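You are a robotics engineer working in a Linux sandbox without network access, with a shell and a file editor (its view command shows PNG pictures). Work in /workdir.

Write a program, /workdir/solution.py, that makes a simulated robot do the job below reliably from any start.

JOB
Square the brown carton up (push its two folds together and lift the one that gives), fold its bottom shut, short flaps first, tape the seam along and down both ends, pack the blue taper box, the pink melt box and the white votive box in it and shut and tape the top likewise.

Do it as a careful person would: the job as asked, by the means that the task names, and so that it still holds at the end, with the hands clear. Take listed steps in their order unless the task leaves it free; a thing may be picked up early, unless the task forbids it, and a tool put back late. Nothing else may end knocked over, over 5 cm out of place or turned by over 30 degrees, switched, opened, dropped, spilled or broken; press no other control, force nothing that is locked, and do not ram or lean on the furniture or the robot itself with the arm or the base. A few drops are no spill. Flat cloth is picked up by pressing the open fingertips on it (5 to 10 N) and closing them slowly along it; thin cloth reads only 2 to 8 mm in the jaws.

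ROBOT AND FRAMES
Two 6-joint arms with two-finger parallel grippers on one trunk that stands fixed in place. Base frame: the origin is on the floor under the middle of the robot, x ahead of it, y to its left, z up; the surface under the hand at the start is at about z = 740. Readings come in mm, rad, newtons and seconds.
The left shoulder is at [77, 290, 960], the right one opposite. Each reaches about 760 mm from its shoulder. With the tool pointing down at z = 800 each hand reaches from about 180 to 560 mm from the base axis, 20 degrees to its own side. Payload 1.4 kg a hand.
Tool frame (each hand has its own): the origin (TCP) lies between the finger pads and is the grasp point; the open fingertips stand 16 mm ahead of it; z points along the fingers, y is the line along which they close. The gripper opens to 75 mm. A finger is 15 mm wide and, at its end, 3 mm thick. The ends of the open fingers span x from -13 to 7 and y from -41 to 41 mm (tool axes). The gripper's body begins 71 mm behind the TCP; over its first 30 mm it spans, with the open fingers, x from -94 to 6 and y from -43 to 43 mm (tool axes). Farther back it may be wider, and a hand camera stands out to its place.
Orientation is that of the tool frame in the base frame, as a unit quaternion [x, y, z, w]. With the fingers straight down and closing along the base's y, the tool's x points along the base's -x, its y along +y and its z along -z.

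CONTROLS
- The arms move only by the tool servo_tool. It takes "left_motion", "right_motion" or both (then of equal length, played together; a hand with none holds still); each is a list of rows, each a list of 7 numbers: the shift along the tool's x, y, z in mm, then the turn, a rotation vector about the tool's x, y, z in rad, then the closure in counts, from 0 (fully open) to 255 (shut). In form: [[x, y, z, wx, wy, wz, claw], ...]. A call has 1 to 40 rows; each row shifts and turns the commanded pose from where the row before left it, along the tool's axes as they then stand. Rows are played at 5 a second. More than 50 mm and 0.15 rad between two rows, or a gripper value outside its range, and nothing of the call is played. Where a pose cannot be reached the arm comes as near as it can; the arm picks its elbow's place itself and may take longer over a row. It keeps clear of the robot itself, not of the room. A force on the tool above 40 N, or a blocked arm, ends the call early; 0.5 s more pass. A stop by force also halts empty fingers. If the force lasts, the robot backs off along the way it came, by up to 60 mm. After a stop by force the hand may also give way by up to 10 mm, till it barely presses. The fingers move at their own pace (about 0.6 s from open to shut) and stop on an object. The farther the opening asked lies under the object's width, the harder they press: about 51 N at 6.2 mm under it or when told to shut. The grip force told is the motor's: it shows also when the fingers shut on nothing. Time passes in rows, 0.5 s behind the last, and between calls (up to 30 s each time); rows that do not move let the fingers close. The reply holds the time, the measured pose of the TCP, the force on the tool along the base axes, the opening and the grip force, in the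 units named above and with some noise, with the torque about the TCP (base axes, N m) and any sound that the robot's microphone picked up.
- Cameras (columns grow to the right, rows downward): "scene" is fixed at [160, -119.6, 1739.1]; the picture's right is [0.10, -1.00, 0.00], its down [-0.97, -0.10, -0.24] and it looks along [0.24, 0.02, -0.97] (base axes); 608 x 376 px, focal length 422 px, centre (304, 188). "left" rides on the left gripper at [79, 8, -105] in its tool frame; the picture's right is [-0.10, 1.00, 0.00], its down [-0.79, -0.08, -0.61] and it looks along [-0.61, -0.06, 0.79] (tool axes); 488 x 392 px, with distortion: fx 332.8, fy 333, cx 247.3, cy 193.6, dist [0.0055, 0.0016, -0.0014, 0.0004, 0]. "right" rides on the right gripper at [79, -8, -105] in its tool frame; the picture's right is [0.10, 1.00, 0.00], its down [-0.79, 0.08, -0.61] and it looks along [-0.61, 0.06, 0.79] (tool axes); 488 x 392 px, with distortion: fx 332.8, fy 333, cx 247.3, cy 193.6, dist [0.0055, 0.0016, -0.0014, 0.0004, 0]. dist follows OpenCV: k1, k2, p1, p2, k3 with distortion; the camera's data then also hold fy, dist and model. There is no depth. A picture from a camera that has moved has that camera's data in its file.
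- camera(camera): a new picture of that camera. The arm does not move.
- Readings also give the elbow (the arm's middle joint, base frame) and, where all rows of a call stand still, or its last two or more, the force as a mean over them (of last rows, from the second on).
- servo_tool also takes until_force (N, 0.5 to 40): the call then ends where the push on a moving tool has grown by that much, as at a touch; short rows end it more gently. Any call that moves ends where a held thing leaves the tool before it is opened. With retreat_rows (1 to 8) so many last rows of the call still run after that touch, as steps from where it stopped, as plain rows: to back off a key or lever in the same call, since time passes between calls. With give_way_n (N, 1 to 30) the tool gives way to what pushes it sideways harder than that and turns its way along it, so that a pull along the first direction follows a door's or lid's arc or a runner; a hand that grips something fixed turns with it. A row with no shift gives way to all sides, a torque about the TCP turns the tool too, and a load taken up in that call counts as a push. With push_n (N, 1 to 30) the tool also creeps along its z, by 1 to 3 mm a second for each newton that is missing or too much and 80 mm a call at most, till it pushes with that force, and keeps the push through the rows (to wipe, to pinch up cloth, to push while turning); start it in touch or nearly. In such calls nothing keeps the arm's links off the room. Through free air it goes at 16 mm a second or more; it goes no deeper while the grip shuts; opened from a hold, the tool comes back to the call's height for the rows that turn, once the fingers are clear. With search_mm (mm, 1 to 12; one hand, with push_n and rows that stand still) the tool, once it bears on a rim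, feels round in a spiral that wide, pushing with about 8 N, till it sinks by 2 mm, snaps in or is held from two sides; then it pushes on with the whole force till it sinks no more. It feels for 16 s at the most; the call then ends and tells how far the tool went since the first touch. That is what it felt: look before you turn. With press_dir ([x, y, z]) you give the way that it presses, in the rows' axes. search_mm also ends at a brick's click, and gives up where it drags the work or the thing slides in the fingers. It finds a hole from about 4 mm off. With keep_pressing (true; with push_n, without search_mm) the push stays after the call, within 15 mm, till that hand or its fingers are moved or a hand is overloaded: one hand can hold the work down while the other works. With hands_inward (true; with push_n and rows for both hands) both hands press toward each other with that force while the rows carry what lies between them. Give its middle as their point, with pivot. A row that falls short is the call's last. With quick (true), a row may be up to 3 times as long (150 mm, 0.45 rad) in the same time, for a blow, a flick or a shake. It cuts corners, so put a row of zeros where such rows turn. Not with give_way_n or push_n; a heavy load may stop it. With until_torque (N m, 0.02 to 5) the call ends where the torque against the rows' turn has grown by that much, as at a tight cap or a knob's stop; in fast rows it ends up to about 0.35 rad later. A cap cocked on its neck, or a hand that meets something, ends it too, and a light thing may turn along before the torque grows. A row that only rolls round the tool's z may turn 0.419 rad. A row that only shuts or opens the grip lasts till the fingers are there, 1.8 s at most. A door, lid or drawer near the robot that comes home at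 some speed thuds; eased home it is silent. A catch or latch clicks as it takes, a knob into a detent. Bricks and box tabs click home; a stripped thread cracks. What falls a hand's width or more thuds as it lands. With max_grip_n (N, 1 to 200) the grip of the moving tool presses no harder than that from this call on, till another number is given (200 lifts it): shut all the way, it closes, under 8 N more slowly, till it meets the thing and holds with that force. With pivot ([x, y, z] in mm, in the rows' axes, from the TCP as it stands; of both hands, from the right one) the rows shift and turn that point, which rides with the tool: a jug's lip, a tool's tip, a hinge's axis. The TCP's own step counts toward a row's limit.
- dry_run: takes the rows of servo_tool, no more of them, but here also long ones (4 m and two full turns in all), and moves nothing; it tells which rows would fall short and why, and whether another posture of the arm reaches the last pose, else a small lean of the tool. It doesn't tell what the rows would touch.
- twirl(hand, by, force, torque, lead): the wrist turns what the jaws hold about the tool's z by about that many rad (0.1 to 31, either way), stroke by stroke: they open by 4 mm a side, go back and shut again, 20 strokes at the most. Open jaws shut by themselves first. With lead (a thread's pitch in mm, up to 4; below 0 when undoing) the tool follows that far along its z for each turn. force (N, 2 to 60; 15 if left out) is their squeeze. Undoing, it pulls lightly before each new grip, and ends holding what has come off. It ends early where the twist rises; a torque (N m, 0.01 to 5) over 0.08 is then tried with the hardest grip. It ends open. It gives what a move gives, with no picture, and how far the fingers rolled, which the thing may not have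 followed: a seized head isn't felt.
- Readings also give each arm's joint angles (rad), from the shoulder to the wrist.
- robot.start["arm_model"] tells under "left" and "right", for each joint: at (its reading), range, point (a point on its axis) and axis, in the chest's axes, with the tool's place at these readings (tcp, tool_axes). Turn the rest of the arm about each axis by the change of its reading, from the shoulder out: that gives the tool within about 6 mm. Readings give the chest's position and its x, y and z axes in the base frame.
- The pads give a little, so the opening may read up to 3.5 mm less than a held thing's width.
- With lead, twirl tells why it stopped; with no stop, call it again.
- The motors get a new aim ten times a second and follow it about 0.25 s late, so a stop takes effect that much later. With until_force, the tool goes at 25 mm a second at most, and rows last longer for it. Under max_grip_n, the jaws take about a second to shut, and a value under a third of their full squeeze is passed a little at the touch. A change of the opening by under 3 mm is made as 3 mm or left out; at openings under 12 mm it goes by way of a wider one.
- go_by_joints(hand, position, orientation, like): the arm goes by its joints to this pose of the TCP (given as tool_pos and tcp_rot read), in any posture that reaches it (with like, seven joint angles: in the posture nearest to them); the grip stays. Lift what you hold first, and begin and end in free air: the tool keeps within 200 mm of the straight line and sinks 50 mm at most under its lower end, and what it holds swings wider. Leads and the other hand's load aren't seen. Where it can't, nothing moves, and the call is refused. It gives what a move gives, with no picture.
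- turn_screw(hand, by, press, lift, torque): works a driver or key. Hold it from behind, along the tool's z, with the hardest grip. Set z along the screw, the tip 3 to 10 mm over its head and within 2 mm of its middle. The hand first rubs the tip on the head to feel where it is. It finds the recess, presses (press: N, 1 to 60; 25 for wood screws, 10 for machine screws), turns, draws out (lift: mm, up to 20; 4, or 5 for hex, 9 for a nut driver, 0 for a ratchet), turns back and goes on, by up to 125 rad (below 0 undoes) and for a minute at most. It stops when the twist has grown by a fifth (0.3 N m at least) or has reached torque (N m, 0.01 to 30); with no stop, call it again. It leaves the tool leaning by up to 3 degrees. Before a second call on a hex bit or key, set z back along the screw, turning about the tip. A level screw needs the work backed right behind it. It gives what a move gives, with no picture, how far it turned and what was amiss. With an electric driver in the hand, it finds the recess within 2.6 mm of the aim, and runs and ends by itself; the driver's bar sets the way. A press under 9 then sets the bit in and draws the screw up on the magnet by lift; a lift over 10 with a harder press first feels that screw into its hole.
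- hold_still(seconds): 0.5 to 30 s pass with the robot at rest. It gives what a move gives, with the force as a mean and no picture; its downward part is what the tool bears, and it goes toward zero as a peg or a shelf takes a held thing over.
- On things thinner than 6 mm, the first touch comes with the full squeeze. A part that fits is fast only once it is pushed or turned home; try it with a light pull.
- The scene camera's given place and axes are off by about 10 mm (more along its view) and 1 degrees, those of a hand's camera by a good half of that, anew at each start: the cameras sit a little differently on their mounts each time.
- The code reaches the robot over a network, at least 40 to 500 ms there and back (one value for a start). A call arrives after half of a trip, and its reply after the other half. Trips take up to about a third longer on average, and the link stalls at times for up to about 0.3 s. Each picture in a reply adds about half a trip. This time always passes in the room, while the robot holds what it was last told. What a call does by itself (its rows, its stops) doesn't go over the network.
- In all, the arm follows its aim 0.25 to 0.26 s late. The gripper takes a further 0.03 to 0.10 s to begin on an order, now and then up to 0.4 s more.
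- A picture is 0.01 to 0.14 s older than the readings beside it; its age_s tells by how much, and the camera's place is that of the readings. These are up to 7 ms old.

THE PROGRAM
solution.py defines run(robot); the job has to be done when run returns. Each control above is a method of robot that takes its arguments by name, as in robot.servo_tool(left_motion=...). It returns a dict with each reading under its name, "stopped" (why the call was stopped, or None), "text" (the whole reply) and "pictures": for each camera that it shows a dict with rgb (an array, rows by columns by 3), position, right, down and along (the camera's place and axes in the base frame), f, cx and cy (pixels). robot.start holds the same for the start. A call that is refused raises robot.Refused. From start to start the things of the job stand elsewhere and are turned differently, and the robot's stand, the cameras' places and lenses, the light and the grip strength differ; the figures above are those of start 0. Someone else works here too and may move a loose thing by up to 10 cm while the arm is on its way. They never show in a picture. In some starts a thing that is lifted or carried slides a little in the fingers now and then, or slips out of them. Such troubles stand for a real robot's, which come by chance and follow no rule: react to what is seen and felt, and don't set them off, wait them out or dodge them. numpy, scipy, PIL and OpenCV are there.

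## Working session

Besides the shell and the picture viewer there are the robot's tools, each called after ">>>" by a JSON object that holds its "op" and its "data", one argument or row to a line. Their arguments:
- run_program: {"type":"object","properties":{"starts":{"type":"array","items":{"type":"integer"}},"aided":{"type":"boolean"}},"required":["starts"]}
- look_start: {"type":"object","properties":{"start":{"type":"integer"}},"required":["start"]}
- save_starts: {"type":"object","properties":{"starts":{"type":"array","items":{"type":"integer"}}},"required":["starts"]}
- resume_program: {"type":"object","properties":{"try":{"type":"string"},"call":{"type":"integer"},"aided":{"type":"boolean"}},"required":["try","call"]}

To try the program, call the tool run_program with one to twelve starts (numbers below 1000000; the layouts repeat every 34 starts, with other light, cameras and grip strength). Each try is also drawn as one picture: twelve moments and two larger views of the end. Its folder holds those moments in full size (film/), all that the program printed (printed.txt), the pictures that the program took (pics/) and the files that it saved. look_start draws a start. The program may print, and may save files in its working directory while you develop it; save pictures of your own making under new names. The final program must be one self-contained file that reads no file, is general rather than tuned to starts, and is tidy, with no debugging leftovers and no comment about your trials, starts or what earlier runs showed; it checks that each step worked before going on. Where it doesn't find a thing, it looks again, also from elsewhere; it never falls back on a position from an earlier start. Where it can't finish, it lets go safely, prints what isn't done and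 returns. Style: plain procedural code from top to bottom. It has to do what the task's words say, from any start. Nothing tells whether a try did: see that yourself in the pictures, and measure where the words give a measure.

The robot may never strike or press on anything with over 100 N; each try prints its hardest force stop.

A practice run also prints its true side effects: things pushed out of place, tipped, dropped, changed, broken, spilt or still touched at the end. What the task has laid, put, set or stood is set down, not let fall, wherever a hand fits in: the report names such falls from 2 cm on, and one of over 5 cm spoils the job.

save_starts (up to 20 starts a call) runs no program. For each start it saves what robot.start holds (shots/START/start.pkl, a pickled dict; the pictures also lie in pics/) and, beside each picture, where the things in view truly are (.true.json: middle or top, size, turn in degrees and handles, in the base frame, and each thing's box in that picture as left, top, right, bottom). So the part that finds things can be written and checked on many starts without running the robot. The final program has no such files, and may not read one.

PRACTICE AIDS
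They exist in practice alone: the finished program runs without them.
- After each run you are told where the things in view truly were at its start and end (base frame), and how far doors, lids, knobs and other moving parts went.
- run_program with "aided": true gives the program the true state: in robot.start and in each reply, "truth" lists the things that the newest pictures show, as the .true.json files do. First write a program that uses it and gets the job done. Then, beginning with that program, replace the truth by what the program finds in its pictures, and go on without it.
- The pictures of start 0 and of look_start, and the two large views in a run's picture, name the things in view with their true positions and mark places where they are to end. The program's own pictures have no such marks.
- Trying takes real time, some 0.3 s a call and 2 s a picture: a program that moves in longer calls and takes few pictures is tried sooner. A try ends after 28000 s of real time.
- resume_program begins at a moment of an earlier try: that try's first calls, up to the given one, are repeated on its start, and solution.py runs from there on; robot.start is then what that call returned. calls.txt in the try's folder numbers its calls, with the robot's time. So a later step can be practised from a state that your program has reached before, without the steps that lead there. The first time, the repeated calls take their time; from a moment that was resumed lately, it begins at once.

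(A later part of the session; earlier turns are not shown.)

```bash
cd /workdir && ls && wc -l src/* body*.py
```

```text
body.py
body_full.py
body_main.py
cam.py
kin.py
lay.py
lib0.py
lib1.py
mk.sh
mock.py
mont.py
off.py
old
pics
runs
shots
show.py
solution.py
src
start0
t4.py
t5.py
t6.py
t7.py
t8.py
tr.py
trf.py
tv.py
view
  430 src/a_motion.py
  372 src/c_steps.py
   90 src/dev.py
   40 src/dev2.py
   28 body.py
   22 body_full.py
   41 body_main.py
 1023 total
```

```bash
cd /workdir && cat src/a_motion.py
```

```text
"""Squares up a carton, tapes its bottom, packs three boxes into it and tapes its top.

Lengths are in mm, angles in degrees (joint readings in rad) and forces in newtons.
"""
import math

import cv2
import numpy as np
from scipy.optimize import least_squares
from scipy.spatial.transform import Rotation

HANDS = ('left', 'right')
X, Y, Z = np.eye(3)
TABLE = 740.0

LINK = {}   # the robot and its newest readings
ARM = {}    # for each hand: its kinematic model
HAND = {}   # for each hand: what it was last told and what it holds
ROOM = {}   # what has been found in the room


class Trouble(Exception):
    """A step did not work."""


# ---------------------------------------------------------------- geometry

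def vec(*values):
    return np.array(values, float)


def cos(degrees):
    return math.cos(math.radians(degrees))


def sin(degrees):
    return math.sin(math.radians(degrees))


def norm(v):
    return float(np.linalg.norm(v))


def unit(v):
    return np.asarray(v, float) / norm(v)


def level(point):
    """The place on the table under a point."""
    return vec(point[0], point[1], TABLE)


def heading(degrees):
    return vec(cos(degrees), sin(degrees), 0)


def bearing(v):
    return math.degrees(math.atan2(v[1], v[0]))


def wrap(degrees, period=360):
    return (degrees + period / 2) % period - period / 2


def frame(z, x):
    """Axes with the given z, and with x as near the given one as it can be."""
    z = unit(z)
    x = unit(x - z * (x @ z))
    return np.column_stack([x, np.cross(z, x), z])


def matrix(turn):
    return cv2.Rodrigues(np.asarray(turn, float))[0]


def rotvec(R):
    return Rotation.from_matrix(R).as_rotvec()


def about(axis, degrees):
    return matrix(unit(axis) * math.radians(degrees))


def between(a, b, share):
    return a[0] + (b[0] - a[0]) * share, a[1] @ matrix(rotvec(a[1].T @ b[1]) * share)


def steps(a, b, shift, turn):
    """How many steps of at most this shift and turn (rad) lead from one pose to another."""
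    return max(1, math.ceil(max(norm(a[0] - b[0]) / shift, norm(rotvec(a[1].T @ b[1])) / turn) - 1e-6))


# ---------------------------------------------------------------- kinematics

JOINTS = [0, 1, 3, 4, 5, 6]
TIP = vec(-3, 0, 16)                                      # middle of the fingertips, tool frame
FRICTION = np.radians([0.4, 1.0, 1.05, 1.3, 1.0, 0.85])   # how far each joint trails its command
STIFFNESS = vec(80, 80, 80, 10, 10, 10)                   # N m / rad


def load_arms(start):
    chest = vec(*start['chest position'])
    for hand in HANDS:
        model = start['arm_model'][hand]
        ARM[hand] = dict(at=np.array(model['at'])[JOINTS], range=np.array(model['range'])[JOINTS],
                         points=np.array(model['point'])[JOINTS] + chest,
                         axes=np.array([unit(a) for a in np.array(model['axis'])[JOINTS]]),
                         p=vec(*model['tcp']) + chest, R=np.array(model['tool_axes']).T)
        HAND[hand] = dict(trail=np.zeros(6), claw=0, push=None, load=None, held=[])
        adopt(hand)


def forward(hand, q):
    """Tool position, tool axes, joint points and joint axes at the joint angles q."""
    arm = ARM[hand]
    R, shift, points, axes = np.eye(3), np.zeros(3), [], []
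    for point, axis, angle in zip(arm['points'], arm['axes'], q - arm['at']):
        points.append(R @ point + shift)
        axes.append(R @ axis)
        R = R @ matrix(axis * angle)
        shift = points[-1] - R @ point
    return R @ arm['p'] + shift, R @ arm['R'], np.array(points), np.array(axes)


def inverse(hand, p, R, q, rounds=40):
    """Joint angles near q that reach a pose, and by how much they miss it."""
    low, high = ARM[hand]['range'].T
    for _ in range(rounds):
        now, axes_now, points, axes = forward(hand, q)
        miss = np.r_[p - now, 200 * rotvec(R @ axes_now.T)]
        if norm(miss) < 0.1:
            break
        slope = np.vstack([np.cross(axes, now - points).T, 200 * axes.T])
        change = np.linalg.solve(slope.T @ slope + 30 * np.eye(6), slope.T @ miss)
        q = np.clip(q + change * min(1, 0.4 / np.abs(change).max()), low + 0.02, high - 0.02)
    return q, norm(miss)


def shoulder(hand):
    return ARM[hand]['points'][0]


def facing(hand, p, roll=0.0):
    """Joint angles with the arm turned toward a point and the hand pointing down."""
    turn = math.radians(bearing(p - shoulder(hand))) * ARM[hand]['axes'][0][2]
    return vec(turn, 0.4, 1.4, 1.0, math.pi / 2, roll)


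def posture(hand, p, R):
    """Joint angles that reach a pose, or None."""
    for roll in (0, -1.5, 1.5):
        q, miss = inverse(hand, p, R, facing(hand, p, roll), 30)
        if miss < 1:
            return q
    return None


def nearest(hand, point, R, on=TIP, weights=(1, 1, 1), margin=8):
    """The axes nearest to R in which the arm brings the tool's point `on` to `point`."""
    low, high = ARM[hand]['range'].T
    low, high = low + np.radians(margin + vec(0, 0, 14, 0, 0, 0)), high - math.radians(margin)
    weigh = 40 * np.diag(weights) @ R.T

    def miss(q):
        p, axes = forward(hand, q)[:2]
        return np.r_[p + axes @ on - point, weigh @ rotvec(axes @ R.T)]

    def slope(q):
        p, tool_axes, points, axes = forward(hand, q)
        return np.vstack([np.cross(axes, p + tool_axes @ on - points).T, weigh @ axes.T])

    fit = least_squares(miss, facing(hand, point), slope, (low, high), xtol=1e-3, ftol=1e-4, max_nfev=60)
    return forward(hand, fit.x)[1]


# ---------------------------------------------------------------- motion

def call(control, **arguments):
    reply = getattr(LINK['robot'], control)(**arguments)
    if 'left_tool_pos' in reply:
        LINK['now'] = reply
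    return reply


def joints(hand):
    return np.array(LINK['now'][hand + '_joint angles'])[JOINTS]


def pose(hand):
    now = LINK['now']
    return vec(*now[hand + '_tool_pos']), Rotation.from_quat(now[hand + '_tcp_rot']).as_matrix()


def place(hand, on=TIP):
    p, R = pose(hand)
    return p + R @ on


def opening(hand):
    return LINK['now'][hand + '_gripper_width']


def way(point, R, force=None, gap=None, on=TIP):
    """A waypoint: the tool's point `on` lies at `point` and pushes with `force`, the jaws `gap` apart."""
    return (point - R @ on, R, None if gap is None else round(255 * (1 - gap / 75)),
            None if force is None else (force, on))


def command(hand, q, trail, push):
    """The pose to ask for so that the soft joints come to q and the tool pushes as wanted."""
    p, R, points, axes = forward(hand, q)
    torque = np.zeros(6)
    for burden in (HAND[hand]['load'], push):
        if burden is not None:
            torque += np.cross(axes, p + R @ burden[1] - points) @ burden[0] / 1000
    low, high = ARM[hand]['range'].T
    return forward(hand, np.clip(q + FRICTION * trail + torque / STIFFNESS, low + 0.005, high - 0.005))[:2]


def adopt(hand, normals=(), on=TIP):
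    """Lets the next move start from where the hand has got to, so that it makes up what is missing.

    Along the normals of what the point `on` presses against, the aim stays, and so does the force.
    """
    state = HAND[hand]
    p, R = pose(hand)
    for normal in normals:
        p = p + normal * (normal @ (state['goal'][0] + state['goal'][1] @ on - p - R @ on))
    state['q'] = inverse(hand, p, R, joints(hand))[0]
    state['goal'] = p, R
    state['aim'] = command(hand, state['q'], state['trail'], state['push'])


def blend(a, b, share):
    if a is None and b is None:
        return None
    a, b = a or (0 * b[0], b[1]), b or (0 * a[0], a[1])
    return a[0] + (b[0] - a[0]) * share, a[1] + (b[1] - a[1]) * share


def plan(ways, shift, turn, swing):
    """The states that the hands pass through, one for each row."""
    states = {hand: [dict(HAND[hand])] for hand in ways}
    for index in range(len(next(iter(ways.values())))):
        starts = {hand: states[hand][-1] for hand in ways}
        ends = {hand: (*ways[hand][index], None, None)[:4] for hand in ways}
        count = max(steps(starts[hand]['goal'], ends[hand], shift, turn) for hand in ways)
        if swing:
            arcs = {hand: posture(hand, *ends[hand][:2]) for hand in ways}
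            if any(q is None for q in arcs.values()):
                raise Trouble('a pose is out of reach')
            count = max(count, *(int(np.abs(arcs[hand] - starts[hand]['q']).max() / (1.3 * turn)) for hand in ways))
        for share in np.arange(1, count + 1) / count:
            news = {}
            for hand in ways:
                start, last, (_, _, claw, push) = starts[hand], states[hand][-1], ends[hand]
                if swing:
                    goal = forward(hand, start['q'] + (arcs[hand] - start['q']) * share)[:2]
                else:
                    goal = between(start['goal'], ends[hand], share)
                q, miss = inverse(hand, *goal, last['q'])
                if miss > 20:
                    raise Trouble('a pose is out of reach')
                trail = np.clip(last['trail'] + (q - last['q']) / 0.003, -1, 1)
                push = blend(start['push'], push, share)
                news[hand] = dict(last, goal=goal, q=q, trail=trail, push=push, aim=command(hand, q, trail, push),
                                  claw=start['claw'] if claw is None else claw)
            parts = max(steps(states[hand][-1]['aim'], news[hand]['aim'], 48, 0.145) for hand in ways)
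            for hand, new in news.items():
                aim = states[hand][-1]['aim']
                states[hand] += [dict(new, aim=between(aim, new['aim'], (k + 1) / parts)) for k in range(parts)]
    return states


def row(a, b, claw):
    return [*(a[1].T @ (b[0] - a[0])).tolist(), *rotvec(a[1].T @ b[1]).tolist(), claw]


def play(ways, shift=30, turn=0.11, rest=1, swing=False, **options):
    """Plays each hand's waypoints, in straight lines or (swing) by the joints. True if it got through."""
    states = plan(ways, shift, turn, swing)
    for hand in ways:
        states[hand] += states[hand][-1:] * rest
    for first in range(0, len(states[hand]) - 1, 40):
        parts = {hand: states[hand][first:first + 41] for hand in ways}
        rows = {hand + '_motion': [row(a['aim'], b['aim'], b['claw']) for a, b in zip(part, part[1:])]
                for hand, part in parts.items()}
        reply = call('servo_tool', **rows, **options)
        for hand, part in parts.items():
            HAND[hand] = dict(part[-1])
        if reply['stopped'] or 'out of reach' in reply['text']:
            for hand in ways:
                if 'is now the measured' in reply['text']:
                    HAND[hand].update(trail=np.zeros(6), push=None)
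                adopt(hand)
            return False
    return True


def move(ways, tries=0, within=2.0, **options):
    """Like play, but from where the hands are, and with further tries till the readings show the last poses."""
    for _ in range(tries + 1):
        for hand in ways:
            adopt(hand)
        if not play(ways, **options):
            return False
        options['swing'] = False
        ways = {hand: path[-1:] for hand, path in ways.items() if steps(pose(hand), path[-1], within, within / 100) > 1}
        if not ways:
            break
    return True


def grip(hand, gap, force=200):
    """Works the jaws in place and gives their opening."""
    state = HAND[hand]
    state['claw'] = round(255 * (1 - gap / 75))
    call('servo_tool', **{hand + '_motion': [[0] * 6 + [state['claw']]] * 3}, max_grip_n=force)
    return opening(hand)


def creep(hand, point, R, within=1.0, tries=5):
    """Brings the fingertips onto a point by the readings, in steps smaller than the joints' friction."""
    state = HAND[hand]
    for _ in range(tries):
        if norm(place(hand) - point) < within:
            break
        q = joints(hand)
        change = inverse(hand, point - R @ TIP, R, q)[0] - inverse(hand, *pose(hand), q)[0]
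        change[np.abs(change) < np.radians([0.08, 0.08, 0.08, 0.15, 0.15, 0.4])] = 0
        trail = np.where(change == 0, state['trail'], state['trail'] + 0.7 * (np.sign(change) - state['trail']))
        a, b = command(hand, q, state['trail'], None), command(hand, q + 0.9 * change, trail, None)
        path = [a, between(a, b, 0.5), b, b]
        call('servo_tool', **{hand + '_motion': [row(u, v, state['claw']) for u, v in zip(path, path[1:])]})
        moved = (joints(hand) - q) * np.sign(change) > np.maximum(0.25 * np.abs(change), np.radians(0.06))
        state['trail'] = np.where(moved, np.sign(change), np.clip(trail + 0.9 * change / FRICTION, -1, 1))
        adopt(hand)


# ---------------------------------------------------------------- ways through free air

FINGER = [(-3, 0, 8, 10), (-15, 3, -20, 22), (-15, 12, -55, 25), (-50, 12, -60, 25), (-80, 15, -62, 20)]
PALM = [(-44, 0, -110, 45), (-44, 0, -170, 45), (40, 0, -120, 12), (93, 0, -118, 22)]


def balls(hand, q, gap=None):
    """Middles and radii of balls that fill the hand, what it holds and the forearm."""
    p, R, points, _ = forward(hand, q)
    half = (75 * (1 - HAND[hand]['claw'] / 255) if gap is None else gap) / 2
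    fingers = [(x, side * (half + y), z, r) for side in (-1, 1) for x, y, z, r in FINGER]
    tool = np.array(fingers + PALM + HAND[hand]['held'], float)
    forearm = [points[2] + (points[3] - points[2]) * share for share in (0.3, 0.55, 0.8, 1)] + [points[4]]
    return np.vstack([p + tool[:, :3] @ R.T, forearm]), np.r_[tool[:, 3], [45] * 5]


def clearance(hand, q, gap=None):
    """How far the arm stays from the table, the other arm, the robot's shelf and the carton."""
    middles, radii = balls(hand, q, gap)
    other = HANDS[hand == 'left']
    others, sizes = balls(other, HAND[other]['q'])
    room = np.minimum(middles[:, 2] - TABLE, (np.linalg.norm(middles[:, None] - others, axis=2) - sizes).min(axis=1))
    for middle, along, half, top in [(vec(60, 0, 0), X, (100, 500), 870), *ROOM.get('blocks', [])]:
        offset = middles - middle
        out = np.column_stack([np.abs(offset @ along) - half[0], np.abs(offset @ np.cross(Z, along)) - half[1],
                               middles[:, 2] - top])
        room = np.minimum(room, np.linalg.norm(np.maximum(out, 0), axis=1) + np.minimum(out.max(axis=1), 0))
    return (room - radii).min()


def raised(hand, q, rise):
    """Joint angles that hold the tool higher up, turned as little as may be."""
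    p, R = forward(hand, q)[:2]
    up, miss = inverse(hand, p + Z * rise, R, q, 15)
    if miss < 1 and up[2] > min(q[2], 0.6) - 0.01 and abs(up[3]) < max(1.42, abs(q[3]) + 0.01):
        return up
    up = q.copy()
    for _ in range(12):
        now, _, points, axes = forward(hand, up)
        slope = np.cross(axes, now - points).T[:, :3]
        up[:3] += 0.7 * np.linalg.solve(slope.T @ slope + 100 * np.eye(3), slope.T @ (p + Z * rise - now))
        up[2] = max(up[2], min(q[2], 0.6))
    low, high = ARM[hand]['range'].T
    return np.clip(up, low + 0.05, high - 0.05)


def route(hand, end):
    """Waypoints that lead up, over and down to a pose."""
    first, last = joints(hand), posture(hand, *end[:2])
    if last is None:
        raise Trouble('a pose is out of reach')
    rises = range(0, 281, 40)
    ups, downs = ({rise: raised(hand, q, rise) for rise in rises} for q in (first, last))
    spare = [clearance(hand, q) - 3 for q in (first, last)]
    low = [forward(hand, q)[0][2] - 3 for q in (first, last)]
    best = None
    for up, down in sorted(((a, b) for a in rises for b in rises), key=sum):
        worst = 0
        for share in np.linspace(0, 1, 17):
            q = ups[up] + (downs[down] - ups[up]) * share
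            need = min(25, spare[0] + 100 * share + up, spare[1] + 100 * (1 - share) + down)
            height = min(TABLE + 130, low[0] + 900 * share + up, low[1] + 900 * (1 - share) + down)
            worst = min(worst, clearance(hand, q) - need, forward(hand, q)[0][2] - height)
            if best is not None and worst <= best[0]:
                break
        if best is None or worst > best[0]:
            best = worst, [forward(hand, q)[:2] for q, rise in ((ups[up], up), (downs[down], down)) if rise]
        if worst >= 0:
            break
    return best[1] + [end]


def travel(hand, end, tries=0):
    """Goes through free air to a waypoint."""
    if move({hand: route(hand, end)}, tries, swing=True):
        return
    if not (park(hand) and move({hand: route(hand, end)}, tries, swing=True)):
        raise Trouble('the %s arm was held up on its way' % hand)


def park(*hands):
    """Turns the arms aside, out of the scene camera's view of the table."""
    ways = {}
    for hand in hands or HANDS:
        out = heading(70 if hand == 'left' else -70)
        end = level(shoulder(hand)) + out * 290 + Z * 300, frame(out * sin(20) - Z * cos(20), -out)
        if norm(pose(hand)[0] - end[0]) > 40:
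            ways[hand] = route(hand, end)
    count = max(map(len, ways.values()), default=0)
    return not ways or move({hand: path + path[-1:] * (count - len(path)) for hand, path in ways.items()},
                            shift=45, turn=0.13, rest=0, swing=True)
```

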